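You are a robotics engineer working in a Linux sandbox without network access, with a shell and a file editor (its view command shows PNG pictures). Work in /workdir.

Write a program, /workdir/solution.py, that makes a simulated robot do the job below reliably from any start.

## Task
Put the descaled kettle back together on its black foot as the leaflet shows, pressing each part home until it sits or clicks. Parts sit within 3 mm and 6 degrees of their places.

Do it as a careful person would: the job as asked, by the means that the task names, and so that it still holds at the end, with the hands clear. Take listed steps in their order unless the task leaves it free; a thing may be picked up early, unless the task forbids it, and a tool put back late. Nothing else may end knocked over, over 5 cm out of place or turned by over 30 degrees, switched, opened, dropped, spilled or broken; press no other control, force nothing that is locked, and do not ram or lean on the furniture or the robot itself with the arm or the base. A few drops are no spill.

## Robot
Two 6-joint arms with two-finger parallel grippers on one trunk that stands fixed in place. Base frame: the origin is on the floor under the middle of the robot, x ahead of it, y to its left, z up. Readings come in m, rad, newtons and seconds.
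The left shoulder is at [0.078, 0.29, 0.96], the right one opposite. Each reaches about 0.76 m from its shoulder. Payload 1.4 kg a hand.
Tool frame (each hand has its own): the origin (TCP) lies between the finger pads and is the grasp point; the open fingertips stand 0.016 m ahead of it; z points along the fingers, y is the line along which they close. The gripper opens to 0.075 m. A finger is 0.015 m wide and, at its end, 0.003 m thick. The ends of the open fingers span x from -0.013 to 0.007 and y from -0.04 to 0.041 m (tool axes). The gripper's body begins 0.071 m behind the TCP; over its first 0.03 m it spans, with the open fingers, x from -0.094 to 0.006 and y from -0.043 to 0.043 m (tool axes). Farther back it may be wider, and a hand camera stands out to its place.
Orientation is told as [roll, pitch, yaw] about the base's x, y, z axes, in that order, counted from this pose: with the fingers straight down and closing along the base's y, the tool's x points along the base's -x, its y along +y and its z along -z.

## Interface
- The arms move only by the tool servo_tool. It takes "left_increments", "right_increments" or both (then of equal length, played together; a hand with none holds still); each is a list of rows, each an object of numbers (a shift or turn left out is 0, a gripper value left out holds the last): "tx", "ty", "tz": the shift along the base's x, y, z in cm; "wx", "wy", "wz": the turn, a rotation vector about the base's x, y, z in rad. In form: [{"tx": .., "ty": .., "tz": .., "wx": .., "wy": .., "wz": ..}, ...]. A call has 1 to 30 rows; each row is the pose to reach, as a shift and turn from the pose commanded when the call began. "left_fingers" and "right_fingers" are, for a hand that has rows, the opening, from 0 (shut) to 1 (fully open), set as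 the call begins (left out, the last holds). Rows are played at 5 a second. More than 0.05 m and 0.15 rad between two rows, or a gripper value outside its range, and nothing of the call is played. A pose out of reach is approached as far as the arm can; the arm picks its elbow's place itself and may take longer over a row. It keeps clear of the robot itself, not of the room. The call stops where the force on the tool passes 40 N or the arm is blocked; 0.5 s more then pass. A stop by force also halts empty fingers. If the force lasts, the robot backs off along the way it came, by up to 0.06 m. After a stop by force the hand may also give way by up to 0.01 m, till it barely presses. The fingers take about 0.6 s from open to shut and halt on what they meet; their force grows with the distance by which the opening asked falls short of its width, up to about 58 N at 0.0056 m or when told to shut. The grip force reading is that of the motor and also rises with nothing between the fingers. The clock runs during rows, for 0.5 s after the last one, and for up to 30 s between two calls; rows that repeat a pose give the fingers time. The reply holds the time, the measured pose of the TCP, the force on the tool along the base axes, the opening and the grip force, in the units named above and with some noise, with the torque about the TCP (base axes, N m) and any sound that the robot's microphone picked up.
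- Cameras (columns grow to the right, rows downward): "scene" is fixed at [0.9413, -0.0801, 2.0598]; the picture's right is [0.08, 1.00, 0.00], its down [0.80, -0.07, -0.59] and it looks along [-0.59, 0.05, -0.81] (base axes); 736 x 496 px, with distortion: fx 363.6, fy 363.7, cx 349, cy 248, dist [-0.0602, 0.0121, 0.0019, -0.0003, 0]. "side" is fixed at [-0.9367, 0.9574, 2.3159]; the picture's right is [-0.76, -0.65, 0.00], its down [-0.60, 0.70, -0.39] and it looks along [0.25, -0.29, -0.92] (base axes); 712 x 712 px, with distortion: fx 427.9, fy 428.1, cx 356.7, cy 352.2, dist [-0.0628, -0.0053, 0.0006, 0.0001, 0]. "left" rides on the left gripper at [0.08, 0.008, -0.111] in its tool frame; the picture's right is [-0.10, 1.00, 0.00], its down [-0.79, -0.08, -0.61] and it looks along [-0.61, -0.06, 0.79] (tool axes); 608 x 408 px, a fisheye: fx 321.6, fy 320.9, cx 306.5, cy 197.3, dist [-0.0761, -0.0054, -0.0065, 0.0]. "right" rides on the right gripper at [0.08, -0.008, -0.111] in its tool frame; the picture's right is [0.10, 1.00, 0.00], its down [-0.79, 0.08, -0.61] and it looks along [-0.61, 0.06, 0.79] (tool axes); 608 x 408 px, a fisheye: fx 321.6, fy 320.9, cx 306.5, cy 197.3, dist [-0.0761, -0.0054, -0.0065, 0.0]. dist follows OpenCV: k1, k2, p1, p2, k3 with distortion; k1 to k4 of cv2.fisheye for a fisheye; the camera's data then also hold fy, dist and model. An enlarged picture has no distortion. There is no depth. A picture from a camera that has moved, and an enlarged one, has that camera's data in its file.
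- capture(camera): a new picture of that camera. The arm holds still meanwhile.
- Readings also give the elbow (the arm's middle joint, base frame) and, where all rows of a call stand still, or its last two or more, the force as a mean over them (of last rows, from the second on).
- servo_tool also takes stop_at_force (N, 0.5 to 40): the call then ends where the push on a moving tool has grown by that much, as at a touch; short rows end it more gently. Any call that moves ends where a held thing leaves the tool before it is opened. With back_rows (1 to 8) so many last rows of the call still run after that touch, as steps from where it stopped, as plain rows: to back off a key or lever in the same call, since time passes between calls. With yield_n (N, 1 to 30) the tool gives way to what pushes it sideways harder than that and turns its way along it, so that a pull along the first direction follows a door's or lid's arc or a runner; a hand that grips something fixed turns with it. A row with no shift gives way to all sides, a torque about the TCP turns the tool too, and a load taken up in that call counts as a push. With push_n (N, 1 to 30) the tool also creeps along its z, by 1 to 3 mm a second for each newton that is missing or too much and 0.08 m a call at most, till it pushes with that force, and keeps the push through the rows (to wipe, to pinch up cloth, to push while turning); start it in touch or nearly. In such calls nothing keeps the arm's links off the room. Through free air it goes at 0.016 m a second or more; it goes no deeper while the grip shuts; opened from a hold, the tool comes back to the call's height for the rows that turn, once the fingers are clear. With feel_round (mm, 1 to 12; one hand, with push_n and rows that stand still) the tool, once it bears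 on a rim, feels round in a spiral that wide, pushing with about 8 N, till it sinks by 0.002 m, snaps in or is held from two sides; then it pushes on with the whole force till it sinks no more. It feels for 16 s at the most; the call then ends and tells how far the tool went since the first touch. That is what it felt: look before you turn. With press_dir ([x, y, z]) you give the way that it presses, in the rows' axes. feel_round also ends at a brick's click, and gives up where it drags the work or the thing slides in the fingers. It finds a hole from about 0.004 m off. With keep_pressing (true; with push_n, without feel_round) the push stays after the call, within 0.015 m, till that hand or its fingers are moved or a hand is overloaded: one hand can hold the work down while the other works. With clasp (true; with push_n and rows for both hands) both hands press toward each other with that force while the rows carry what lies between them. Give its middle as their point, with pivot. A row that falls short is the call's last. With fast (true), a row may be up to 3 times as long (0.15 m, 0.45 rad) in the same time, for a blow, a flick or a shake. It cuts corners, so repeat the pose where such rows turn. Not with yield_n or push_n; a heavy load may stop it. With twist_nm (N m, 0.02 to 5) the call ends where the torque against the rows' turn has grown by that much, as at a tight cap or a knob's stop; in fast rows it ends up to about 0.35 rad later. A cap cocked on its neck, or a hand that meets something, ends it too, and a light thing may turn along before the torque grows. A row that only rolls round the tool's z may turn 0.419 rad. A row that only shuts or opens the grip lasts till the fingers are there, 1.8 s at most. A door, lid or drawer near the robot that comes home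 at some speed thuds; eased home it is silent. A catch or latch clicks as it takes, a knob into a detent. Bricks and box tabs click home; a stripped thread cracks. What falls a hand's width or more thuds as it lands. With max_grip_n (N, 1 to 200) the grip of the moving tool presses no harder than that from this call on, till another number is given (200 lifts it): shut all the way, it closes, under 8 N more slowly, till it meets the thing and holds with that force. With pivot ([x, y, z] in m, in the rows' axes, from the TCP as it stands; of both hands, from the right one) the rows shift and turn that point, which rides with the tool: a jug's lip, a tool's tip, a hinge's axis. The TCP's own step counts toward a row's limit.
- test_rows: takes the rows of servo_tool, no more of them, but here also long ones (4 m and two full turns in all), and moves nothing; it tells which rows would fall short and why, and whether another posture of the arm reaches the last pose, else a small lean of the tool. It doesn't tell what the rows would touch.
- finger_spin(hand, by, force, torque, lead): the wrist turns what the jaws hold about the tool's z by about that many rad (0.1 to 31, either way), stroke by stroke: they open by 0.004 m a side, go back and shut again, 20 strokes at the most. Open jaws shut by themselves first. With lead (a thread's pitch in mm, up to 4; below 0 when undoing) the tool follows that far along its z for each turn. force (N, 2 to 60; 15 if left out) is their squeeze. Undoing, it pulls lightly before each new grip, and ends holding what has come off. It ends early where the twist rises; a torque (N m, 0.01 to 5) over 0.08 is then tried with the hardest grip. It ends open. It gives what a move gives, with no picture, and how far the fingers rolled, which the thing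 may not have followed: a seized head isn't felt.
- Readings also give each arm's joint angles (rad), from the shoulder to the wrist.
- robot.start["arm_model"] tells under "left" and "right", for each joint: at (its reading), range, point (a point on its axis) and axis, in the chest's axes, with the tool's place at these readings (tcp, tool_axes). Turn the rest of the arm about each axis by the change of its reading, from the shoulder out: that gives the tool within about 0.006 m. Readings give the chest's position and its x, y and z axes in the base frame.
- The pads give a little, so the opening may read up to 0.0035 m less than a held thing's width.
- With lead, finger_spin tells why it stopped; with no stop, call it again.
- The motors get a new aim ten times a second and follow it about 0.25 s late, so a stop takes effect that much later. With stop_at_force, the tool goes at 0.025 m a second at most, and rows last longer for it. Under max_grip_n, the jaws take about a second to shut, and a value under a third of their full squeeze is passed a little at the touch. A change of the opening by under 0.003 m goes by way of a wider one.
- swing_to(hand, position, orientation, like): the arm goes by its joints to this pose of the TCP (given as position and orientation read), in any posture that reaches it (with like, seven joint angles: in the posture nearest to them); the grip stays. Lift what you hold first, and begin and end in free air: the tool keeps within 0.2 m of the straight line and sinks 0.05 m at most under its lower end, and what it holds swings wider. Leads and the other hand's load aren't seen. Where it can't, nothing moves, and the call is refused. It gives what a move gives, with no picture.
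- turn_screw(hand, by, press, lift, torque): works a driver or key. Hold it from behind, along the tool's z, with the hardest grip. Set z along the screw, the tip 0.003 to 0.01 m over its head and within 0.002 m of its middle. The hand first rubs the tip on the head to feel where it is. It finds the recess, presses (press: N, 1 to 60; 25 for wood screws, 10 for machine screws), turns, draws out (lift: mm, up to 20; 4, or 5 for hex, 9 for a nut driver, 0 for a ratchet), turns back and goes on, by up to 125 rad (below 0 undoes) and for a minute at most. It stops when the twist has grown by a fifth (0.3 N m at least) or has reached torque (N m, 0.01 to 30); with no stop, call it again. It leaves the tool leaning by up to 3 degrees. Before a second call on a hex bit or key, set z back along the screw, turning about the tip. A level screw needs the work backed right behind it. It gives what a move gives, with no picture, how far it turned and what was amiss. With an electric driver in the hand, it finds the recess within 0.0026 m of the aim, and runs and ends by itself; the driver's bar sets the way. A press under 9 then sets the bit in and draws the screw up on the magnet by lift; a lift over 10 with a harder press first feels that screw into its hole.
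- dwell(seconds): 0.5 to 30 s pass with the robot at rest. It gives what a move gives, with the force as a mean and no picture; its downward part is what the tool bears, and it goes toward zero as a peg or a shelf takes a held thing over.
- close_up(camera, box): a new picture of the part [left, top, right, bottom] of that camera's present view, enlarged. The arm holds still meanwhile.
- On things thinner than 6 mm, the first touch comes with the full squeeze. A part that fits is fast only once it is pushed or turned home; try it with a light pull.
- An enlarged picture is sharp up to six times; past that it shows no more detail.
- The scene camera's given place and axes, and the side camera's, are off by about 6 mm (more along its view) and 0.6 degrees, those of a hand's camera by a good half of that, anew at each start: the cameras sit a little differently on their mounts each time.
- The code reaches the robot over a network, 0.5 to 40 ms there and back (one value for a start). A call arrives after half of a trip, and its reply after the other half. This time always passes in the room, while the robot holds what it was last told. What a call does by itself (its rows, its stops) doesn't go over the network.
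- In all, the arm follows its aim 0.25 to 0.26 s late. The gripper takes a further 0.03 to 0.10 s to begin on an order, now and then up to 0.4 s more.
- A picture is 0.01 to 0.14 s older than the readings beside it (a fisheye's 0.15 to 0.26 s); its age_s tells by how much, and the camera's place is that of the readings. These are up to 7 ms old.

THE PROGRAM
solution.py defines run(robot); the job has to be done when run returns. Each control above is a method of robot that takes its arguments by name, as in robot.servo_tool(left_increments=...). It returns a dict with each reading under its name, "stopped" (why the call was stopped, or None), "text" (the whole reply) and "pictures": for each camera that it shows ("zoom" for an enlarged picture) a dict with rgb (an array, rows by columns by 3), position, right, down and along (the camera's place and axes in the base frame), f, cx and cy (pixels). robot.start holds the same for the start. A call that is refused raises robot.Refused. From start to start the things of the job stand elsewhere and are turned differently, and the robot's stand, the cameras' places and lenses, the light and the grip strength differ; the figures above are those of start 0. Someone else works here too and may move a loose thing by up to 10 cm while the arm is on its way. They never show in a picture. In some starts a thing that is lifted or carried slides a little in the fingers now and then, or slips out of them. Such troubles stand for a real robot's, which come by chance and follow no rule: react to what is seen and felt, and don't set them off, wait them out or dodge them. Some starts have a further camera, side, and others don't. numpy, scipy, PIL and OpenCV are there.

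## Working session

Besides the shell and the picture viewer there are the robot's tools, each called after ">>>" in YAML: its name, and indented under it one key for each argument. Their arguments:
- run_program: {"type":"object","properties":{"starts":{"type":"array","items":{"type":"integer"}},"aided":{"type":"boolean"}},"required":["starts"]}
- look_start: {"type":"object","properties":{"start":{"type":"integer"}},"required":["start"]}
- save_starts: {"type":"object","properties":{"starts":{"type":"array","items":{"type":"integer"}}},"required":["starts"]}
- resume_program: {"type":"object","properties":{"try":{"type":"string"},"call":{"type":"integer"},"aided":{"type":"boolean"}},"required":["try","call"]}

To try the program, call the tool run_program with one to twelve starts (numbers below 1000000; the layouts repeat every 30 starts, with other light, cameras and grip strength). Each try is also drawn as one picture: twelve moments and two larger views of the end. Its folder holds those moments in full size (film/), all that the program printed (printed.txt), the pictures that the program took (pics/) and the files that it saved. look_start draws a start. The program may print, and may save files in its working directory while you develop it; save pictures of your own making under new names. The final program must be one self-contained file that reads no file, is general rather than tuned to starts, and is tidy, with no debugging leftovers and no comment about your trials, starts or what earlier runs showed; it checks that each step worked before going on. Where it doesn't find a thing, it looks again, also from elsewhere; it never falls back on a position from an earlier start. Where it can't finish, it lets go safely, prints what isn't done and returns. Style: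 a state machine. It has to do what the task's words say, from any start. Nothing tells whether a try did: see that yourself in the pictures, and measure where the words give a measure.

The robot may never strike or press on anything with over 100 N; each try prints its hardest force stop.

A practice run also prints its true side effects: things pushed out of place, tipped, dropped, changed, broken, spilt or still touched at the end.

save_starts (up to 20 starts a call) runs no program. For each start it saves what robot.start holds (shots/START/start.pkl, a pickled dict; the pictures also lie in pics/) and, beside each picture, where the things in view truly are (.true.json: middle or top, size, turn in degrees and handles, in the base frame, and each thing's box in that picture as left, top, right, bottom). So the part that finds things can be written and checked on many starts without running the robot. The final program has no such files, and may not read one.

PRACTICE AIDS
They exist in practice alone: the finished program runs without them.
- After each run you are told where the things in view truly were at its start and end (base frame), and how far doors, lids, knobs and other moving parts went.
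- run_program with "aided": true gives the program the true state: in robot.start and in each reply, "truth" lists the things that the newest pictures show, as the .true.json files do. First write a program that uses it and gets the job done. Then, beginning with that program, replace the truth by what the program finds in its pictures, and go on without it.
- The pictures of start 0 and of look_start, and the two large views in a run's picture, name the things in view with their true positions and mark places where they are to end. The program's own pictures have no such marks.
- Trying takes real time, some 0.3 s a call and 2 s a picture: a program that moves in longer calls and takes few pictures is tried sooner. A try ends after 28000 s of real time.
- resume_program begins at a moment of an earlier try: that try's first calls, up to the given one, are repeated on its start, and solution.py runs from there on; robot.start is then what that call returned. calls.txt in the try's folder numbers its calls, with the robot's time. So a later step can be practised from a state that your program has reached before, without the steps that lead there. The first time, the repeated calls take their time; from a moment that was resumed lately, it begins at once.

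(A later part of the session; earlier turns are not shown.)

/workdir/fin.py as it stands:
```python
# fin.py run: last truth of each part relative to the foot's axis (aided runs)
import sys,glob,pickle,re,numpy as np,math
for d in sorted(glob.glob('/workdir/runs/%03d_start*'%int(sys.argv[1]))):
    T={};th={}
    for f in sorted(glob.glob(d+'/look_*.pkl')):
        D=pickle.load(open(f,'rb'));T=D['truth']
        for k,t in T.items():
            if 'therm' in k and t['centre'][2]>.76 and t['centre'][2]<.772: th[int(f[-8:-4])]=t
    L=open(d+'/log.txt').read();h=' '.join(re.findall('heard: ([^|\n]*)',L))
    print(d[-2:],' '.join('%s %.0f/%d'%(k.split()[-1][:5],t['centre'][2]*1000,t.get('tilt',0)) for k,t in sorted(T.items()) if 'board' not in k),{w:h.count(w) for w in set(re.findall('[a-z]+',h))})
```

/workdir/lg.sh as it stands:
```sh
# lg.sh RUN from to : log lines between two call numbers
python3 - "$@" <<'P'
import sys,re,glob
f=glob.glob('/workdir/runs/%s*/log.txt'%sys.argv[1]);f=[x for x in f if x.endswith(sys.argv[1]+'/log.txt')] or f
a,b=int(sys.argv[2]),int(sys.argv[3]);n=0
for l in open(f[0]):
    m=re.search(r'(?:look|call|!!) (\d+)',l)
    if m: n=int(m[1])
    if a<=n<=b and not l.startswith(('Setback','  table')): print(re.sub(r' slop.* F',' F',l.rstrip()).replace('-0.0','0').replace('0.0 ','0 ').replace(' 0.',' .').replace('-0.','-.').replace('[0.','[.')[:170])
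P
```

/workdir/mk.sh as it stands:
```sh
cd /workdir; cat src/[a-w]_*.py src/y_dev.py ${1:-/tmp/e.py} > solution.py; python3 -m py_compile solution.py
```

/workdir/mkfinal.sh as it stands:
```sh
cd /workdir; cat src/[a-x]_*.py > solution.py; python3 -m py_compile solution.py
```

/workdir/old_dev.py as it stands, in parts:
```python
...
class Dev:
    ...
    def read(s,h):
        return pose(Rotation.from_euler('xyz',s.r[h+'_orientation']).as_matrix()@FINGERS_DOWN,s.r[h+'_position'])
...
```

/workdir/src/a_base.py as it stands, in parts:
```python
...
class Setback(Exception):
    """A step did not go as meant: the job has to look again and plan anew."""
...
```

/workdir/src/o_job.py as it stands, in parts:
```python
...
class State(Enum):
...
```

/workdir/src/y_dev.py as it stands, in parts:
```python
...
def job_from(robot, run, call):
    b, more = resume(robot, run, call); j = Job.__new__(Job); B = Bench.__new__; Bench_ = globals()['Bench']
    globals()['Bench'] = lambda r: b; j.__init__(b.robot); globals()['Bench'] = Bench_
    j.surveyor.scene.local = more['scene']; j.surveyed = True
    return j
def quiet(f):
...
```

```bash
cd /workdir && cat > /tmp/e.py <<'E'
def run(robot):
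    def go():
        j = job_from(robot, '034_start94', 849); j.trouble = Setback(); j.run(State.RECOVER)
    quiet(go)
E
sh mk.sh /tmp/e.py && sh lg.sh 034_start94 820 870 | head -50
```

```text
  look 822 g0/4 .89 .78 .52 .11 free d [.1 -.1 -1.0] [.2 -.4 .0] MISS [0 0 .1] [.5 0 0] F -2.2
== CHOOSE lid  call 822  t 1483 cpu 207 MB 297
lid r1.2[30/7 33/4] pinch [ .  . 26.] pad [-.  . 11.] from [ .57 -.51  .75] to [ .38 05  .9 ] rise 20 call 824
  look 827 g0/3 .63 .47 .00 free d [.5 -.4 .5] [.1 0 .0] F 1.5
  look 831 g0/2 .54 free d [-.4 .1 .0] [.2 .2 .3] F 1.0
  grip 12.7 force 31
  look 836 g2/3 .29 held d [3.7 -.7 7.9] [3.7 -.8 3.1] F -3.1
  look 836 g2/7 .29 held d [3.7 -.7 7.9] [3.7 -.8 3.1] F -3.1
!! 836 the lid has slid in the fingers < take take _see_held _check_hold
== RECOVER lid  call 836  t 1506 cpu 208 MB 297
== CHOOSE lid  call 837  t 1507 cpu 208 MB 297
lid r0.5[None 32/4] pinch [-1.03  7.42 43.76] pad [ . -.  .] from [ .57 -.51  .76] to [ .38 05  .9 ] rise 20 call 837
== PUT_IN lid  call 837  t 1507 cpu 208 MB 297
  look 842 g0/3 .61 .78 .26 held d [.6 0 1.1] [.2 -1.6 .6] MISS [-2.7 3.1 21.6] [1.6 -1.2 .0] F -2.3
  look 842 g0/11 .61 .78 .26 held d [.6 0 1.1] [.2 -1.6 .6] MISS [-2.7 3.1 21.6] [1.6 -1.2 .0] F -2.3
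  look 847 g0/3 .59 .78 .27 held d [0 0 .0] [-.1 .1 .0] MISS [0 -.6 10.7] [.2 .3 .0] F -.6
   [848] stopped in row 9 (right hand): the held thing left the tool; the commanded pose is now the measured one
   [849] heard: snap
!! 849 the right arm was stopped: stopped in row 9 (right hand): the held thing left the tool; the commanded pose is now the measured one < put_in put_in _enter bear bear
== RECOVER lid  call 849  t 1537 cpu 214 MB 297
  look 856 g0/2 .12 .27 .45 .00 free d [0 0 .0] [0 0 .0] F -1.6
  look 856 g0/3 .24 free d [-.8 -1.5 -.2] [.6 -1.3 3.6] F -1.6
  look 856 g0/7 .24 free d [-.8 -1.5 -.2] [.6 -1.3 3.6] F -1.6
  look 859 g0/2 .70 .84 .39 .00 free d [0 0 .0] [0 0 .0] F -.9
  look 859 g0/3 .15 free d [-2.9 .2 -.2] [.7 -1.3 -4.5] F -.9
  look 859 g0/7 .15 free d [-2.9 .2 -.2] [.7 -1.3 -4.5] F -.9
  search lid 2 .00 False call 859
```

>>> resume_program:
  try: "034_start94"
  call: 849
  aided: true

```text
start 94: the program ran to its end; ended at 1673 s after 58 calls; force stops 0; side effects: none; picture: runs/035_start94/film.png
truly, at the start (base frame, m): kettle foot middle [0.489, -0.081, 0.765], turned 91.0 degrees; control block middle [0.301, -0.467, 0.755], turned 58.0 degrees; heating plate middle [0.391, 0.128, 0.761], turned -37.0 degrees; seal ring middle [0.483, 0.34, 0.757], turned 29.0 degrees; limescale filter middle [0.441, -0.459, 0.752], turned -112.0 degrees; steam pipe middle [0.488, -0.265, 0.783], turned -90.0 degrees; water gauge middle [0.468, -0.325, 0.796], turned -90.0 degrees; thermostat middle [0.326, -0.246, 0.757], turned -127.0 degrees; thermostat middle [0.385, -0.463, 0.757], turned -117.0 degrees; steel jug middle [0.58, 0.138, 0.81], turned 70.0 degrees; kettle handle middle [0.454, -0.381, 0.761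], turned 107.0 degrees; switch block middle [0.552, -0.202, 0.75], turned 75.0 degrees; pilot lens middle [0.443, -0.533, 0.749], turned 105.0 degrees; rocker cap middle [0.622, -0.331, 0.756], turned 93.0 degrees; dished lid middle [0.572, -0.504, 0.763], turned 101.0 degrees; lid knob middle [0.356, -0.002, 0.75], turned 127.0 degrees
truly, at the end (base frame, m): kettle foot middle [0.386, -0.027, 0.765], turned 63.0 degrees; control block middle [0.377, -0.046, 0.759], turned 63.0 degrees; heating plate middle [0.376, -0.045, 0.79], turned -78.0 degrees; seal ring middle [0.376, -0.046, 0.789], turned -31.0 degrees; limescale filter middle [0.361, -0.078, 0.864], turned 64.0 degrees; steam pipe middle [0.393, -0.012, 0.856], turned -56.0 degrees; water gauge middle [0.439, -0.077, 0.843], turned -116.0 degrees; thermostat middle [0.364, -0.04, 0.767], turned -66.0 degrees; thermostat middle [0.389, -0.052, 0.767], turned -72.0 degrees; steel jug middle [0.397, -0.03, 0.84], turned 64.0 degrees; kettle handle middle [0.414, 0.028, 0.841], turned 64.0 degrees; switch block middle [0.414, 0.03, 0.902], turned 65.0 degrees; pilot lens middle [0.409, 0.018, 0.914], turned 168.0 degrees; rocker cap middle [0.418, 0.038, 0.913], turned 64.0 degrees; dished lid middle [0.376, -0.046, 0.91], turned 173.0 degrees; lid knob middle [0.376, -0.046, 0.922], turned 85.0 degrees
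The kettle is together.
```

```bash
cd /workdir && cat runs/035_start94/log.txt | cut -c1-200; python3 fin.py 35; cat > /tmp/e.py <<'E'
def run(robot):
    def go():
        j = job_from(robot, '034_start96', 882); j.trouble = Setback(); j.run(State.RECOVER)
    quiet(go)
E
sh mk.sh /tmp/e.py
```

```text
== RECOVER lid  call 849  t 0 cpu 2 MB 130
   [850] 
  look 855 g0/3 0.64 0.06 free d [0.0 0.0 0.0] [0.0 0.0 0.0] MISS [-0.5 0.5 0.3] [0.2 -0.3 -3.0] slop [1.2 0.2 -0.1] F -1.0
  look 855 g0/2 0.67 0.65 0.06 free d [0.1 0.3 1.3] [-0.0 0.1 -0.0] MISS [-0.2 0.2 1.3] [-0.1 0.0 -0.0] slop [1.2 0.3 -0.0] F -1.0
  look 855 g0/6 0.67 0.65 0.06 free d [0.1 0.3 1.3] [-0.0 0.1 -0.0] MISS [-0.2 0.2 1.3] [-0.1 0.0 -0.0] slop [1.2 0.3 -0.0] F -1.0
== CHOOSE lid  call 855  t 1556 cpu 3 MB 148
== PRESS lid  call 855  t 1556 cpu 3 MB 148
  look 857 g0/4 0.76 0.34 0.19 free d [0.0 0.5 -0.5] [-0.1 0.1 -0.0] MISS [-0.5 0.4 0.7] [-0.1 -0.0 0.0] slop [1.8 0.7 -0.5] F 0.6
  look 857 g0/5 0.76 0.34 0.19 free d [0.0 0.5 -0.5] [-0.1 0.1 -0.0] MISS [-0.5 0.4 0.7] [-0.1 -0.0 0.0] slop [1.8 0.7 -0.5] F 0.6
  bear 8: Fz 12.4 short [-0.7 -0.1 -0.4]
  look 861 g0/4 0.78 0.34 0.21 free d [0.0 0.5 0.5] [-0.1 0.1 0.0] MISS [-0.5 0.3 0.7] [-0.1 -0.0 0.0] slop [1.5 0.5 0.0] F -1.7
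== CHOOSE knob  call 861  t 1572 cpu 5 MB 154
  table 
knob r0.9[20/7 20/4] pinch [ 0.  0. 13.] pad [-0.  0. 11.] from [ 0.31 -0.17  0.74] to [ 0.38 -0.05  0.91] rise 26 call 863
  look 868 g0/3 0.85 0.62 0.00 0.00 free d [-0.7 0.9 0.4] [0.5 -0.7 0.0] slop [3.0 0.9 -1.4] F 1.4
  look 869 g0/2 0.76 free d [-0.3 -0.9 1.0] [0.0 0.2 -0.0] slop [3.0 0.8 -0.9] F 1.4
  look 873 g0/2 0.72 free d [0.2 0.1 0.1] [-0.1 -0.0 -0.0] slop [2.5 0.9 -0.3] F 2.1
  grip 30.8 force 35
  look 878 g0/3 0.74 held d [-0.3 0.0 -0.0] [0.2 -0.1 -0.1] slop [1.8 0.6 -0.2] F -1.7
== PUT_IN knob  call 878  t 1604 cpu 7 MB 215
  look 883 g2/3 0.77 0.73 0.51 0.05 held d [0.3 -0.1 -0.2] [0.3 0.3 0.8] MISS [-1.5 1.4 27.1] [-0.3 0.5 0.0] slop [1.0 0.7 -0.2] [1.8 0.3 1.8] F 0.9
  look 883 g7/11 0.77 0.73 0.51 0.05 held d [0.3 -0.1 -0.2] [0.0 0.3 -0.0] MISS [-1.4 1.4 27.1] [-0.4 0.5 0.0] slop [1.0 0.6 -0.2] [1.8 0.3 1.8] F 0.9
  look 888 g0/3 0.75 0.71 0.51 0.06 held d [-0.0 0.0 0.0] [-0.1 -0.1 -0.0] MISS [0.9 -0.5 18.4] [0.3 -0.1 0.0] slop [-0.1 0.1 -1.2] [2.3 -0.1 1.8] F 1.3
  look 891 g0/3 0.76 0.71 0.51 0.06 held d [-0.0 0.0 0.0] [-0.0 -0.0 -0.0] MISS [0.1 0.4 18.4] [0.3 -0.1 0.0] slop [-0.2 0.4 -1.4] [2.2 -0.2 2.0] F 0.1
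  bear 0: Fz 2.1 short [-0.4 0.1 -0.3]
  look 894 g0/3 0.63 0.69 0.54 0.05 held d [0.0 -0.0 0.0] [0.0 0.1 -0.0] MISS [-0.5 -0.1 6.5] [0.2 0.0 0.0] slop [-0.2 -0.0 -1.7] [2.3 -0.2 1.8] F 2.1
   [895] heard: snap
  bear 1: Fz 2.6 short [-0.1 -0.1 -2.5]
== PRESS knob  call 898  t 1646 cpu 17 MB 215
  look 900 g0/4 0.68 0.70 0.51 0.05 free d [-0.1 0.1 0.2] [0.1 0.3 -0.0] MISS [-0.1 -0.0 0.2] [-0.2 0.2 -0.0] slop [-0.4 0.1 -1.7] [2.3 -0.2 1.9] F -1.5
== CHOOSE   call 900  t 1646 cpu 18 MB 215
== INSPECT   call 900  t 1646 cpu 18 MB 215
  look 903 g0/2 0.37 0.87 0.00 0.90 free d [0.2 -0.3 -0.1] [0.5 -0.0 -0.5] slop [1.2 -0.1 -0.0] F 1.0
  look 906 g0/2 0.48 0.80 0.93 0.00 free d [0.0 0.5 -0.2] [-0.8 -0.1 0.5] slop [0.4 -0.6 -1.3] F 1.9
== CHOOSE   call 906  t 1667 cpu 21 MB 215
The kettle is together.
94 block 759/0 lid 910/0 plate 790/0 foot 765/0 handl 841/0 knob 922/0 filte 864/0 lens 914/0 cap 913/0 ring 789/0 pipe 856/0 jug 840/0 block 902/0 therm 767/0 gauge 843/0 {'snap': 1}
```

>>> resume_program:
  try: "034_start96"
  call: 882
  aided: true

```text
start 96: the program ran to its end; ended at 1882 s after 78 calls; force stops 0; side effects: none; picture: runs/036_start96/film.png
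truly, at the start (base frame, m): kettle foot middle [0.598, -0.028, 0.765], turned 1.0 degrees; control block middle [0.498, -0.343, 0.755], turned 176.0 degrees; heating plate middle [0.402, 0.067, 0.753], turned 12.0 degrees; seal ring middle [0.397, 0.428, 0.755], turned 55.0 degrees; limescale filter middle [0.331, -0.367, 0.748], turned -22.0 degrees; steam pipe middle [0.538, -0.215, 0.783], turned -90.0 degrees; water gauge middle [0.518, -0.275, 0.796], turned -90.0 degrees; thermostat middle [0.422, -0.063, 0.749], turned -145.0 degrees; thermostat middle [0.331, -0.211, 0.749], turned -85.0 degrees; steel jug middle [0.632, 0.278, 0.81], turned 8.0 degrees; kettle handle middle [0.496, -0.194, 0.763], turned -19.0 degrees; switch block middle [0.385, -0.379, 0.758], turned -95.0 degrees; pilot lens middle [0.398, -0.471, 0.749], turned -33.0 degrees; rocker cap middle [0.364, -0.241, 0.756], turned -166.0 degrees; dished lid middle [0.598, -0.37, 0.763], turned -90.0 degrees; lid knob middle [0.496, -0.459, 0.756], turned -106.0 degrees
truly, at the end (base frame, m): kettle foot middle [0.4, 0.001, 0.765], turned 67.0 degrees; control block middle [0.392, -0.019, 0.759], turned -112.0 degrees; heating plate middle [0.391, -0.019, 0.79], turned 65.0 degrees; seal ring middle [0.392, -0.019, 0.789], turned -1.0 degrees; limescale filter middle [0.377, -0.051, 0.864], turned 67.0 degrees; steam pipe middle [0.406, 0.017, 0.856], turned -38.0 degrees; water gauge middle [0.455, -0.046, 0.843], turned -98.0 degrees; thermostat middle [0.405, -0.024, 0.767], turned 129.0 degrees; steel jug middle [0.411, -0.001, 0.84], turned 67.0 degrees; kettle handle middle [0.424, 0.058, 0.841], turned 68.0 degrees; switch block middle [0.424, 0.06, 0.902], turned 68.0 degrees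; pilot lens middle [0.419, 0.048, 0.914], turned 5.0 degrees; rocker cap middle [0.428, 0.068, 0.913], turned -112.0 degrees; dished lid middle [0.392, -0.019, 0.91], turned -43.0 degrees; lid knob middle [0.392, -0.019, 0.922], turned 22.0 degrees
!! 902 the knob lies otherwise than was thought < take take _check_place
The kettle is together.
```

```bash
cd /workdir && cat runs/036_start96/log.txt | cut -c1-170 | head -40; python3 fin.py 36; uptime
```

```text
== RECOVER lid  call 882  t 0 cpu 2 MB 130
   [883] head pan, tilt: [0.061, 0.951]
  look 888 g0/3 0.69 0.30 free d [0.0 0.0 0.0] [0.0 0.0 0.0] MISS [-0.5 0.5 0.0] [0.2 -0.0 -0.4] slop [0.8 0.9 -1.3] F -1.7
  look 888 g0/2 0.66 0.71 0.30 free d [-0.2 -0.4 1.0] [-0.2 0.2 0.0] MISS [0.3 -0.3 1.0] [-0.2 -0.1 -0.0] slop [0.8 1.0 -1.3] F -1.7
  look 888 g0/6 0.66 0.71 0.30 free d [-0.2 -0.4 1.0] [-0.2 0.2 0.0] MISS [0.3 -0.3 1.0] [-0.2 -0.1 -0.0] slop [0.8 1.0 -1.3] F -1.7
== CHOOSE lid  call 888  t 1722 cpu 4 MB 148
== PRESS lid  call 888  t 1722 cpu 4 MB 148
  look 890 g0/4 0.88 0.08 0.03 free d [0.1 -0.1 -1.0] [-0.1 0.0 -0.0] MISS [0.3 -0.2 0.1] [-0.2 -0.1 -0.0] slop [0.3 -0.8 -1.4] F -2.0
  look 890 g0/5 0.88 0.08 0.03 free d [0.1 -0.1 -1.0] [-0.1 0.0 -0.0] MISS [0.3 -0.2 0.1] [-0.2 -0.1 -0.0] slop [0.3 -0.8 -1.4] F -2.0
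  bear 8: Fz 11.7 short [-0.2 0.5 -1.8]
   [894] head pan, tilt: [0.061, 0.951] | heard: snap
  look 895 g0/4 0.85 0.07 0.03 free d [0.1 -0.2 0.1] [-0.2 -0.0 -0.0] MISS [0.4 -0.1 0.2] [-0.1 -0.2 0.0] slop [0.2 -0.7 -0.8] F -1.9
== CHOOSE knob  call 895  t 1739 cpu 6 MB 153
  table knob 70/0
knob r1.0[3/7 10/4] pinch [ 0.  0. 13.] pad [-1.  0.  7.] from [ 0.5  -0.47  0.74] to [ 0.39 -0.02  0.91] rise 26 call 897
  look 901 g0/3 0.46 0.57 0.00 free d [-0.3 -0.2 0.1] [-0.1 -1.0 0.5] slop [-0.2 2.8 -1.8] F 1.1
  look 901 g0/7 0.46 0.57 0.00 free d [-0.3 -0.2 0.1] [-0.1 -1.0 0.5] slop [-0.2 2.8 -1.8] F 1.1
  look 901 g9/11 0.61 0.58 0.00 free d [0.1 -5.7 13.3] [-14.2 119.8 104.0] slop [-0.1 2.8 -2.0] F 1.1
  look 902 g0/2 0.49 free d [-0.1 -0.6 -0.5] [-0.0 0.0 -2.5] slop [0.2 2.8 -2.2] F 1.1
  look 902 g3/7 0.63 free d [0.0 13.5 -7.5] [108.9 3.2 8.3] slop [-0.2 2.4 -1.6] F 1.1
!! 902 the knob lies otherwise than was thought < take take _check_place
Setback: the knob lies otherwise than was thought.
== RECOVER knob  call 902  t 1754 cpu 9 MB 215
== CHOOSE knob  call 903  t 1762 cpu 9 MB 215
  table knob 91/70
knob r0.5[5/7 27/4] pinch [ 0.  0. 13.] pad [-2.  0.  2.] from [ 0.5  -0.46  0.75] to [ 0.39 -0.02  0.91] rise 26 call 905
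  look 907 g0/3 0.81 0.59 0.00 free d [-0.1 -0.2 -0.4] [-0.1 0.1 0.1] slop [0.2 2.3 -1.9] F 1.0
  look 908 g0/2 0.69 free d [0.2 -0.0 0.2] [0.1 0.0 0.1] slop [0.1 2.0 -1.7] F 1.0
  look 913 g0/2 0.72 free d [-0.3 0.1 0.0] [-0.1 -0.1 -0.3] slop [-0.1 2.1 -1.1] F 1.3
  grip 30.6 force 32
  look 919 g0/3 0.66 held d [-0.9 0.0 -0.6] [-0.5 -0.3 0.2] slop [-0.1 1.5 -0.8] F -1.5
== PUT_IN knob  call 919  t 1786 cpu 10 MB 218
  look 925 g2/3 0.71 0.70 0.50 0.05 held d [-0.6 -0.3 -0.8] [0.7 -6.8 -0.3] MISS [-1.8 1.0 26.8] [3.4 -5.4 0.0] slop [0.3 0.2 -0.8] [1.1 -0.8 -0.2] F -0.6
  look 925 g7/11 0.71 0.70 0.50 0.05 held d [-0.6 -0.3 -0.8] [0.6 -6.8 -0.3] MISS [-1.8 1.0 26.8] [3.4 -5.4 0.0] slop [0.3 0.2 -0.8] [1.1 -0.8 -0.2] F -0.6
  look 931 g0/3 0.69 0.74 0.48 0.07 held d [0.0 0.0 -0.0] [0.0 -0.1 -0.0] MISS [0.4 -0.5 19.1] [0.1 -0.2 0.0] slop [-1.0 -0.2 -1.1] [0.5 -1.2 0.1] F -1.7
  look 938 g0/3 0.69 0.74 0.50 0.07 held d [-0.0 0.0 -0.0] [0.0 -0.0 -0.0] MISS [-0.1 -0.1 18.2] [0.2 0.0 0.0] slop [-1.0 -0.1 -1.1] [0.5 -1.1 0.3] F 0.9
  bear 0: Fz 0.4 short [-0.5 -0.1 -3.2]
  look 941 g0/3 0.62 0.72 0.50 0.06 held d [0.1 0.1 -0.1] [-0.1 0.1 0.0] MISS [-0.2 -0.5 3.5] [-0.0 0.2 0.0] slop [-1.3 -0.8 -1.2] [0.5 -1.1 0.4] F 0.4
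  bear 0: Fz 0.1 short [-0.2 -0.4 -0.3]
== PRESS knob  call 945  t 1838 cpu 19 MB 218
96 block 759/0 lid 910/0 plate 790/0 foot 765/0 handl 841/0 knob 922/0 filte 864/1 lens 914/0 cap 913/0 ring 789/0 pipe 856/0 jug 840/0 block 902/0 therm 767/0 gauge 843/0 {'snap': 2}
 15:58:02 up 18:51,  0 users,  load average: 0.01, 0.01, 0.00
```

```bash
cd /workdir && sed -n 1,330p src/m_skills.py
```

```text
# ------------------------------------------------------------------ skills

def route_to(bench, arm, q, width=None):
    riders = [hand_balls(arm.width if width is None else width)]
    riders += [load_balls(body.shape, inv(arm.tool.T) @ body.T) for body in bench.known if arm.tool in body.line()]
    return Room(bench, arm).route(q, np.vstack(riders))


def travel(bench, arm, q, width=None):
    """Take an arm, with what it holds, to a posture by a free way."""
    corners = route_to(bench, arm, q, width)
    if corners is None:
        raise Awkward(f"there is no free way for the {arm.name} arm")
    arm.sweep(corners, width)


def reach(bench, arm, T, width=None):
    travel(bench, arm, arm.within_limits(arm.solve(T)[0]), width)


def park(bench, arm):
    if norm(arm.q - arm.parked) > 0.15:
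        travel(bench, arm, arm.parked)


def take_vantage(bench, worker, tools, part, T):
    """Bring the other hand to where it sees a part well; tells whether it got there."""
    helper = bench.other(worker)
    for q in itertools.islice(vantages(bench, worker, tools, part, T), 4):
        corners = route_to(bench, helper, q, WIDEST)
        if corners:
            helper.sweep(corners, WIDEST)
            return True
    return False


def check_grip(arm):
    if arm.held and arm.width < EMPTY:
        raise Lost(arm.held)


def push_at(bench, point, force):
    """A push down on a point of the kettle; beyond the foot's edge it leans inward, so as not to tip the kettle."""
    out = (point - bench.foot.T[:3, 3]) * (1, 1, 0)
    return -force * (EZ + unit(out) * np.interp(norm(out), (0.057, 0.085), (0, 0.2)))


class Watch:
    """Both hands' view of a part and of the kettle while the part is put in."""

    def __init__(self, bench, arm, part):
        self.bench, self.arm, self.part = bench, arm, part
        self.arms, self.support, self.snaps = [arm], np.full(2, 0.8), bench.heard("snap")

    def call_helper(self, tools, T):
        if take_vantage(self.bench, self.arm, tools, self.part, T):
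            self.arms = [self.arm, self.bench.other(self.arm)]

    def _jolted(self, mm):
        return {self.bench.foot: (self.bench.foot.local, doubt((mm, mm, 0.3), (0.1, 0.1, mm)))}

    def _long_shots(self, look, loosened):
        for guess in look.realignments(self.part.host.line(), [self.part] * bool(self.arm.held) + self.arm.fingers):
            yield self._jolted(8) | loosened | guess
        for slip in look.slips(self.part) if self.arm.held else ():
            yield self._jolted(3) | slip

    def _mind_heading(self, look, before):
        """Only its spur shows which way the filled foot faces: go by it only when it matters, and then try each heading."""
        foot, T = self.bench.foot, self.bench.foot.local

        def worth(turn):
            foot.local = T @ upright(yaw=turn)
            matches = [Match(picture, foot, self.bench.screens, 0.8 * MM) for picture in look.pictures]
            length, found = np.sum([match.support(beyond=0.06) for match in matches], axis=0)
            return max(found - 0.3 * length, 0) - 35 * bool(turn)

        if self.part.kind.turns == Kind.ROUND:
            foot.local = T @ upright(yaw=before - heading(T))
        elif self.part.kind.turns == 1 and self.arm.held:
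            foot.local = T @ upright(yaw=max(np.linspace(-8, 8, 33) * DEG, key=worth))

    def see(self, unrest):
        """Measure the part against its seat; the unrest is how far (mm) things may well have moved since last seen."""
        bench, part, foot, hosts = self.bench, self.part, self.bench.foot, self.part.host.line()
        check_grip(self.arm)
        seat, facing = Frame(part.goal, shape=part.shape), heading(foot.T)
        look = Look(bench, self.arms, np.vstack([around(part, 0.012), around(seat, 0.012), around(part.host, 0.01)]))
        foot.covariance = foot.covariance + doubt((unrest, unrest, 0.02), (0.01, 0.01, unrest))
        for host in hosts[:-1]:
            host.local, host.covariance = blend(host.seat_near(), host.local, 0.6), doubt(0.35, (0.3, 0.3, 1))
        if self.arm.held:
            part.covariance = part.covariance + slide_doubt(part, 0.3, 0.6)
            guesses = [{part: (part.local, slide_doubt(part, 4, 8))}]
        else:
            guesses = [{part: (part.local, doubt(5, 8))}, {part: (part.seat_near(), doubt((0.5, 0.5, 1), 1.5))}]
            part.local = blend(shifted(part.seat_near(), EZ * part.miss()[0][2]), part.local, 0.5)
            part.covariance = doubt((0.6, 0.6, 2), (1.5, 1.5, 2.5))
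        look.fit([part] + hosts, [part] + hosts, [self._jolted(3) | guess for guess in guesses])
        support = np.array([look.least_verdict([part]), look.least_verdict(hosts)])
        if (support < 0.8 * self.support).any():
            look.consider(self._long_shots(look, guesses[-1]))
            support = np.array([look.least_verdict([part]), look.least_verdict(hosts)])
        self.support = support
        if part.host is foot:
            self._mind_heading(look, facing)
        if support[1] < 0.85 * Look.SEEN:
            raise Lost(foot)
        if look.verdict(part) < Look.SEEN and not part.seated:
            raise Lost(part)


class Handling:
    """One part's move by one arm: take it up, then set it down or fit it."""

    GRIP = 35
    PUSHES = (3, 6)

    def __init__(self, bench, part, move):
        self.bench, self.part, self.move, self.arm = bench, part, move, move.arm
        self.hold, self.watch, self.verdict = move.grasp.tool, Watch(bench, move.arm, part), 1.0

    def _tool_for(self, T, height=0.0):
        return shifted(T @ inv(self.part.local), EZ * height)

    def _see_around(self):
        """A wide look, which places the hand among the boards and the other parts."""
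        bench, part = self.bench, self.part
        look = Look(bench, [self.arm])
        others = [body for body in bench.lying if body is not part and norm(body.middle - part.middle) < 0.2]
        part.covariance = into(part.T, doubt((2, 2, 0.7), (2, 2, 3)))
        before = part.T
        look.fit([part] + others + bench.boards, [part], [{part: (before, into(before, doubt((8, 8, 1), (3, 3, 15))))}])
        if look.verdict(part) < Survey.SURE:
            look.consider(look.shoves(part, [part], 0.1))
            look.consider(look.tumbles(part))
        if look.verdict(part) < 0.45:
            part.local = before if norm(gap(before, part.T)[0]) > 0.012 else part.T
            self._see_lying(np.interp(look.verdict(part), (0.2, 0.35), (0.45, Look.SEEN)))
        part.local = part.kind.nearest(part.T, before)

    def _see_lying(self, needed=Look.SEEN):
        part, before = self.part, self.part.T
        look = Look(self.bench, [self.arm], around(part, 0.012))
        part.covariance = into(before, doubt((1, 1, 0.5), (0.6, 0.6, 2)))
        look.fit([part], [part])
        if look.verdict(part) < Survey.SURE:
            look.consider([{part: (part.local, doubt(4, 12))}] + look.tumbles(part))
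        self.verdict = look.verdict(part)
        if self.verdict < needed:
            part.local = before
            raise Lost(part)
        part.local = part.kind.nearest(part.T, before)
        return look

    def _see_held(self):
        part = self.part
        check_grip(self.arm)
        look = Look(self.bench, [self.arm], around(part, 0.014))
        look.fit([part], [part], [{part: (part.local, slide_doubt(part, 4, 8))}])
        if look.verdict(part) < max(0.9 * self.verdict, 0.45):
            look.consider(look.slips(part))
        self.verdict = look.verdict(part)
        if self.verdict < Look.SEEN:
            raise Lost(part)

    def _check_place(self, tool, mm, degrees):
        """Make sure that the part still lies much as it did when a tool pose was chosen for it."""
        shift, turn = gap(tool, self.part.T @ self.hold)
        if norm(shift) > mm * MM or norm(turn) > degrees * DEG:
            raise Setback(f"the {self.part.name} lies otherwise than was thought")

    def take(self):
        arm, part, stop = self.arm, self.part, self.move.source
        part.hang(None, stop.part)
        part.pushed = False
        park(self.bench, self.bench.other(arm))
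        reach(self.bench, arm, shifted(stop.tool, stop.way_off), stop.opening)
        self._see_around()
        if len(part.kind.twins) == 1:
            settle_twins(self._see_lying().pictures, part, self.bench.screens)
        self._check_place(stop.tool, 7, 12)
        arm.settle(shifted(part.T @ self.hold, 0.8 * stop.way_off), (1.2, 3, 1.5, 1.5))
        planned = part.T @ self.hold
        arm.glide(planned, 6 * MM)
        try:
            self._see_lying()
            self._check_place(planned, 5, 9)
            arm.settle(part.T @ self.hold, (0.9, 0.9, 1.5, 1.5))
            arm.set_fingers(0.0, max_grip_n=self.GRIP)
            arm.set_fingers(None)
            if arm.width < EMPTY or abs(arm.width + MM - self.move.grasp.width) > 3 * MM:
                raise Lost(part)
        except Setback:
            self._let_go(stop)
            raise
        part.local = nudged(np.eye(4), offset(arm.tool.T, part.T @ self.hold) * (1, 0, 1, 0, 1, 0)) @ inv(self.hold)
        part.parent, part.covariance, arm.held = arm.tool, slide_doubt(part, 1, 2.5), part
        arm.lag.forget(1)
        arm.glide(shifted(arm.tool.T, EZ * stop.rise), 8 * MM)
        self._see_held()
        if self._has_slid and self._bite < 4.5 * MM and part.kind.name not in HOLDERS:
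            self._put_back(stop)
            raise Setback(f"the {part.name} has slid to the fingers' very ends")
        self._check_hold()

    @property
    def _has_slid(self):
        shift, turn = gap(self.hold, inv(self.part.local))
        return norm(shift) > 4 * MM or norm(turn) > 9 * DEG

    @property
    def _bite(self):
        """How deep the held part lies between the fingers."""
        skin = carry(self.part.local, self.part.shape.skin)
        between = (np.abs(skin[:, :2]) < (4 * MM, self.arm.width / 2 + 2 * MM)).all(1)
        return (FINGERTIP[2] - skin[between, 2]).max(initial=0)

    def _put_back(self, stop):
        arm, part = self.arm, self.part
        lift = self.bench.lift_of(part.shape, part.T) - self.bench.lift_of(part.shape, stop.part)
        arm.bear(shifted(arm.tool.T, -EZ * lift), np.zeros(3), PINCH)
        part.hang(None)
        self._let_go(stop)
        self._see_around()

    def _check_hold(self):
        """Make sure that the part is still held much as the move was planned."""
        if self._has_slid:
            raise Setback(f"the {self.part.name} has slid in the fingers")

    def _let_go(self, stop):
        self.arm.held = None
        self.arm.set_fingers(stop.opening)
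        self.arm.glide(shifted(self.arm.tool.T, stop.way_off), 8 * MM)

    def set_down(self):
        arm, part, stop = self.arm, self.part, self.move.target
        reach(self.bench, arm, self._tool_for(stop.part, stop.rise))
        self._see_held()
        self._check_hold()
        arm.settle(self._tool_for(stop.part, 6 * MM), (2, 2, 1, 3))
        arm.bear(self._tool_for(stop.part, -MM), -EZ, carry(part.local, part.kind.centre))
        if part.T[2, 3] > stop.part[2, 3] + MM:
            arm.relax()
        part.hang(None, self.bench.rest_of(part.kind, part.T, 42))
        self._let_go(stop)
        self._see_around()

    def _over_seat(self, height):
        return self._tool_for(self.part.goal_near(self.move.target.tool @ self.part.local), height)

    def _see(self, unrest):
        self.watch.see(unrest)
        self._check_hold()

    def bring(self):
        arm, part, stop, kind = self.arm, self.part, self.move.target, self.part.kind
        reach(self.bench, arm, self._over_seat(kind.approach))
        tools = [self._over_seat(kind.approach - 0.01), arm.tool.T, stop.tool, shifted(stop.tool, stop.way_off)]
        self.watch.call_helper(tools, tools[0] @ part.local)
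        self._see(1.5)

    def _line_up(self, aside):
        arm, part, kind = self.arm, self.part, self.part.kind
        for _ in range(4):
            arm.settle(shifted(self._over_seat(kind.entry + 3.5 * MM), aside), (0.4, 1.3, kind.askew / 2, 0.4), part.local[:3, 3])
            self._see(0.3)
            shift, turn = part.miss()
            if norm((shift - aside)[:2]) < 0.6 * MM and norm(turn / (kind.askew, kind.askew, 1.2)) < DEG:
                break

    @property
    def _inside(self):
        return self.part.entered or self.bench.clicked(self.part)

    def _enter(self, lowest):
        """Lower the part gently into its seat; where it lands on the rim, sway it, then try a little to each side."""
        arm, part = self.arm, self.part
        inward = math.atan2(*(arm.chain.points[0] - part.goal[:3, 3])[1::-1])
        asides = spokes(inward + np.arange(-1, 6) * 0.8 * math.pi) * np.array([0, 0.7, 0.9, 0.9, 1.1, 1.1, 1.5])[:, None] * MM
        for aside in asides[:None if len(self.watch.arms) > 1 else 3]:
            self._line_up(aside)
            arm.bear(shifted(self._over_seat(max(part.kind.entry - 7.5 * MM, lowest)), aside), np.zeros(3), part.local[:3, 3])
            self.watch.see(0.6)
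            if not self._inside and part.within(part.kind.entry + 2 * MM, 4 * MM, 5):
                arm.sway(shifted(self._over_seat(part.miss()[0][2] - 1.5 * MM), aside), part.local[:3, 3])
                self.watch.see(1)
            if self._inside:
                return
            arm.withdraw(EZ * (part.kind.entry + 4 * MM - part.miss()[0][2]))
            self._see(1)
            if Room(self.bench, arm).clearance(arm.solve(self._over_seat(part.kind.inside - MM))[0], hand_balls(arm.width)) < MM:
                break
        raise Awkward(f"the {part.name} does not go in")

    def put_in(self):
        """Bring the part into its seat, push it lightly if the hand can follow it that far, and let go.

        A part on another with a catch is let go before it clicks, as a click in the hand may jerk that catch open.
        """
        bench, arm, part, stop = self.bench, self.arm, self.part, self.move.target
        drop = part.kind.approach - stop.rise
        lowest = drop if drop > 5 * MM else 2.5 * MM if part.kind.catch and part.host.kind.catch else 0.0
        try:
            self._enter(lowest)
        except Setback:
            if not bench.clicked(part):
                arm.withdraw(EZ * max(part.kind.approach - part.miss()[0][2], MM))
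                raise
        to_go = part.miss()[0][2] - lowest
        for force in [1.2 * (to_go > 2.5 * MM)] * bool(to_go > MM or lowest == drop) if lowest else self.PUSHES:
            if not bench.clicked(part):
                arm.bear(self._over_seat(lowest), push_at(bench, part.goal[:3, 3], force), part.local[:3, 3])
            part.pushed = not lowest
        arm.relax()
        height = 0.0 if bench.clicked(part) else max(part.miss()[0][2], 0)
        part.hang(part.host, shifted(part.goal_near(part.T), EZ * height))
        self._let_go(stop)


FINGERTIP = np.array([0, 0, 16.5]) * MM
HOVER = 0.022


def fingertip_poses(spot, leans):
    """Tool poses, upright or at some leans (degrees), that put the shut fingertips on a spot."""
    tilts = [np.zeros(3)] + [way * lean * DEG for lean in leans for way in spokes(np.arange(8) * math.pi / 4)]
```

```bash
cd /workdir && rm -rf bak/src_pre37 && cp -r src bak/src_pre37 && sh mkfinal.sh && wc solution.py && (python3 -m pyflakes solution.py 2>&1 | head) ; python3 - <<'E'
import ast, builtins, symtable
src=open('/workdir/solution.py').read()
g={}
exec(compile(src,'s','exec'),g)
def walk(t):
    for s in t.get_symbols():
        if s.is_global() and s.is_referenced() and s.get_name() not in g and not hasattr(builtins,s.get_name()): print('UNDEFINED',t.get_name(),s.get_name())
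    for c in t.get_children(): walk(c)
walk(symtable.symtable(src,'s','exec'))
print(g['HOLDERS'].keys() if hasattr(g['HOLDERS'],'keys') else g['HOLDERS'], g['PINCH'])
E
grep -n "open(\|pickle\|truth\|import " solution.py; sed -n 1,30p solution.py; grep -n "def bear" -A22 src/g_arm.py; df -h /workdir | tail -1; free -m
```

```text
  3526  21738 181634 solution.py
python3.13: No module named pyflakes
UNDEFINED top x
UNDEFINED top y
UNDEFINED top z
UNDEFINED top r
dict_keys(['cap', 'lens', 'near thermostat', 'far thermostat', 'switch', 'filter', 'pipe', 'gauge', 'handle']) [0.    0.    0.007]
9:import copy
10:import functools
11:import itertools
12:import math
13:import re
14:from collections import Counter, namedtuple
15:from contextlib import contextmanager
16:from enum import Enum, auto
18:import cv2
19:import numpy as np
20:from numpy.linalg import inv
21:from scipy import linalg, ndimage
22:from scipy.spatial import ConvexHull, cKDTree
23:from scipy.spatial.transform import Rotation
"""Puts the descaled kettle back together on its foot, in the leaflet's order.

Every part has a small geometric model whose edges are fitted to the cameras' pictures. A first survey finds the
parts and measures the arms against them. Then a state machine (Job, at the end) takes part after part, sets it
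down for a better grasp where need be, lines it up over its seat while both hands watch, and presses it home.
A step counts as done only once it is seen to sit or heard to click; else the job looks again and plans anew.
"""

import copy
import functools
import itertools
import math
import re
from collections import Counter, namedtuple
from contextlib import contextmanager
from enum import Enum, auto

import cv2
import numpy as np
from numpy.linalg import inv
from scipy import linalg, ndimage
from scipy.spatial import ConvexHull, cKDTree
from scipy.spatial.transform import Rotation

MM = 1e-3
DEG = math.pi / 180
EX, EY, EZ = np.eye(3)
FINGERS_DOWN = np.diag([-1.0, 1.0, -1.0])
TABLE_TOP = 0.74
WIDEST, EMPTY = 0.075, 0.0015
234:    def bear(self, T, force, point, pace=3 * MM):
235-        """Go to a pose in touch with something, pushing with a force at a point of the tool as the way ends."""
236-        path = self.line_to(T, pace)
237-        self.follow(path, leads=np.outer(np.linspace(0, 1, len(path)), self.lead(path[-1], force, point)))
238-
239-    def relax(self):
240-        """Stop pushing, and stay."""
241-        self.follow(np.array([self.q] * 2), leads=0.0)
242-
243-    def sway(self, T, point):
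244-        """Lean lightly on something and push to all sides in turn, so that a peg caught in the mouth of its hole slips in."""
245-        path = self.line_to(T, 3 * MM)
246-        pushes = spokes(np.arange(20) * math.pi / 4) * np.interp(range(20), (0, 3, 16, 19), (0.7, 2, 2, 0))[:, None]
247-        leads = [self.lead(path[-1], push - 1.8 * EZ, point) for push in np.vstack([np.zeros((len(path), 3)), pushes])]
248-        self.follow(np.vstack([path, path[[-1] * len(pushes)]]), leads=np.array(leads))
249-
250-    def touch_down(self, T):
251-        """Sink toward a pose in short steps, until the hand stays behind."""
252-        height = self.tool.T[2, 3] - T[2, 3]
253-        for rest in np.linspace(height, 0, 2 + int(height / 0.006))[1:]:
254-            self.follow(self.line_to(shifted(T, EZ * rest), 0.01)[-1:], leads=0.0)
255-            if self.tool.T[2, 3] - T[2, 3] > rest + 4 * MM:
256-                break
/dev/vda        252G   21G   61G  25% /
               total        used        free      shared  buff/cache   available
Mem:            3987         473        3345          13         483        3513
Swap:              0           0           0
```

```bash
cd /workdir && tail -4 solution.py && grep -n "for x, y, z, r" solution.py; grep -c "dev only" solution.py
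```

```text
def run(robot):
    Job(robot).run()
0
```

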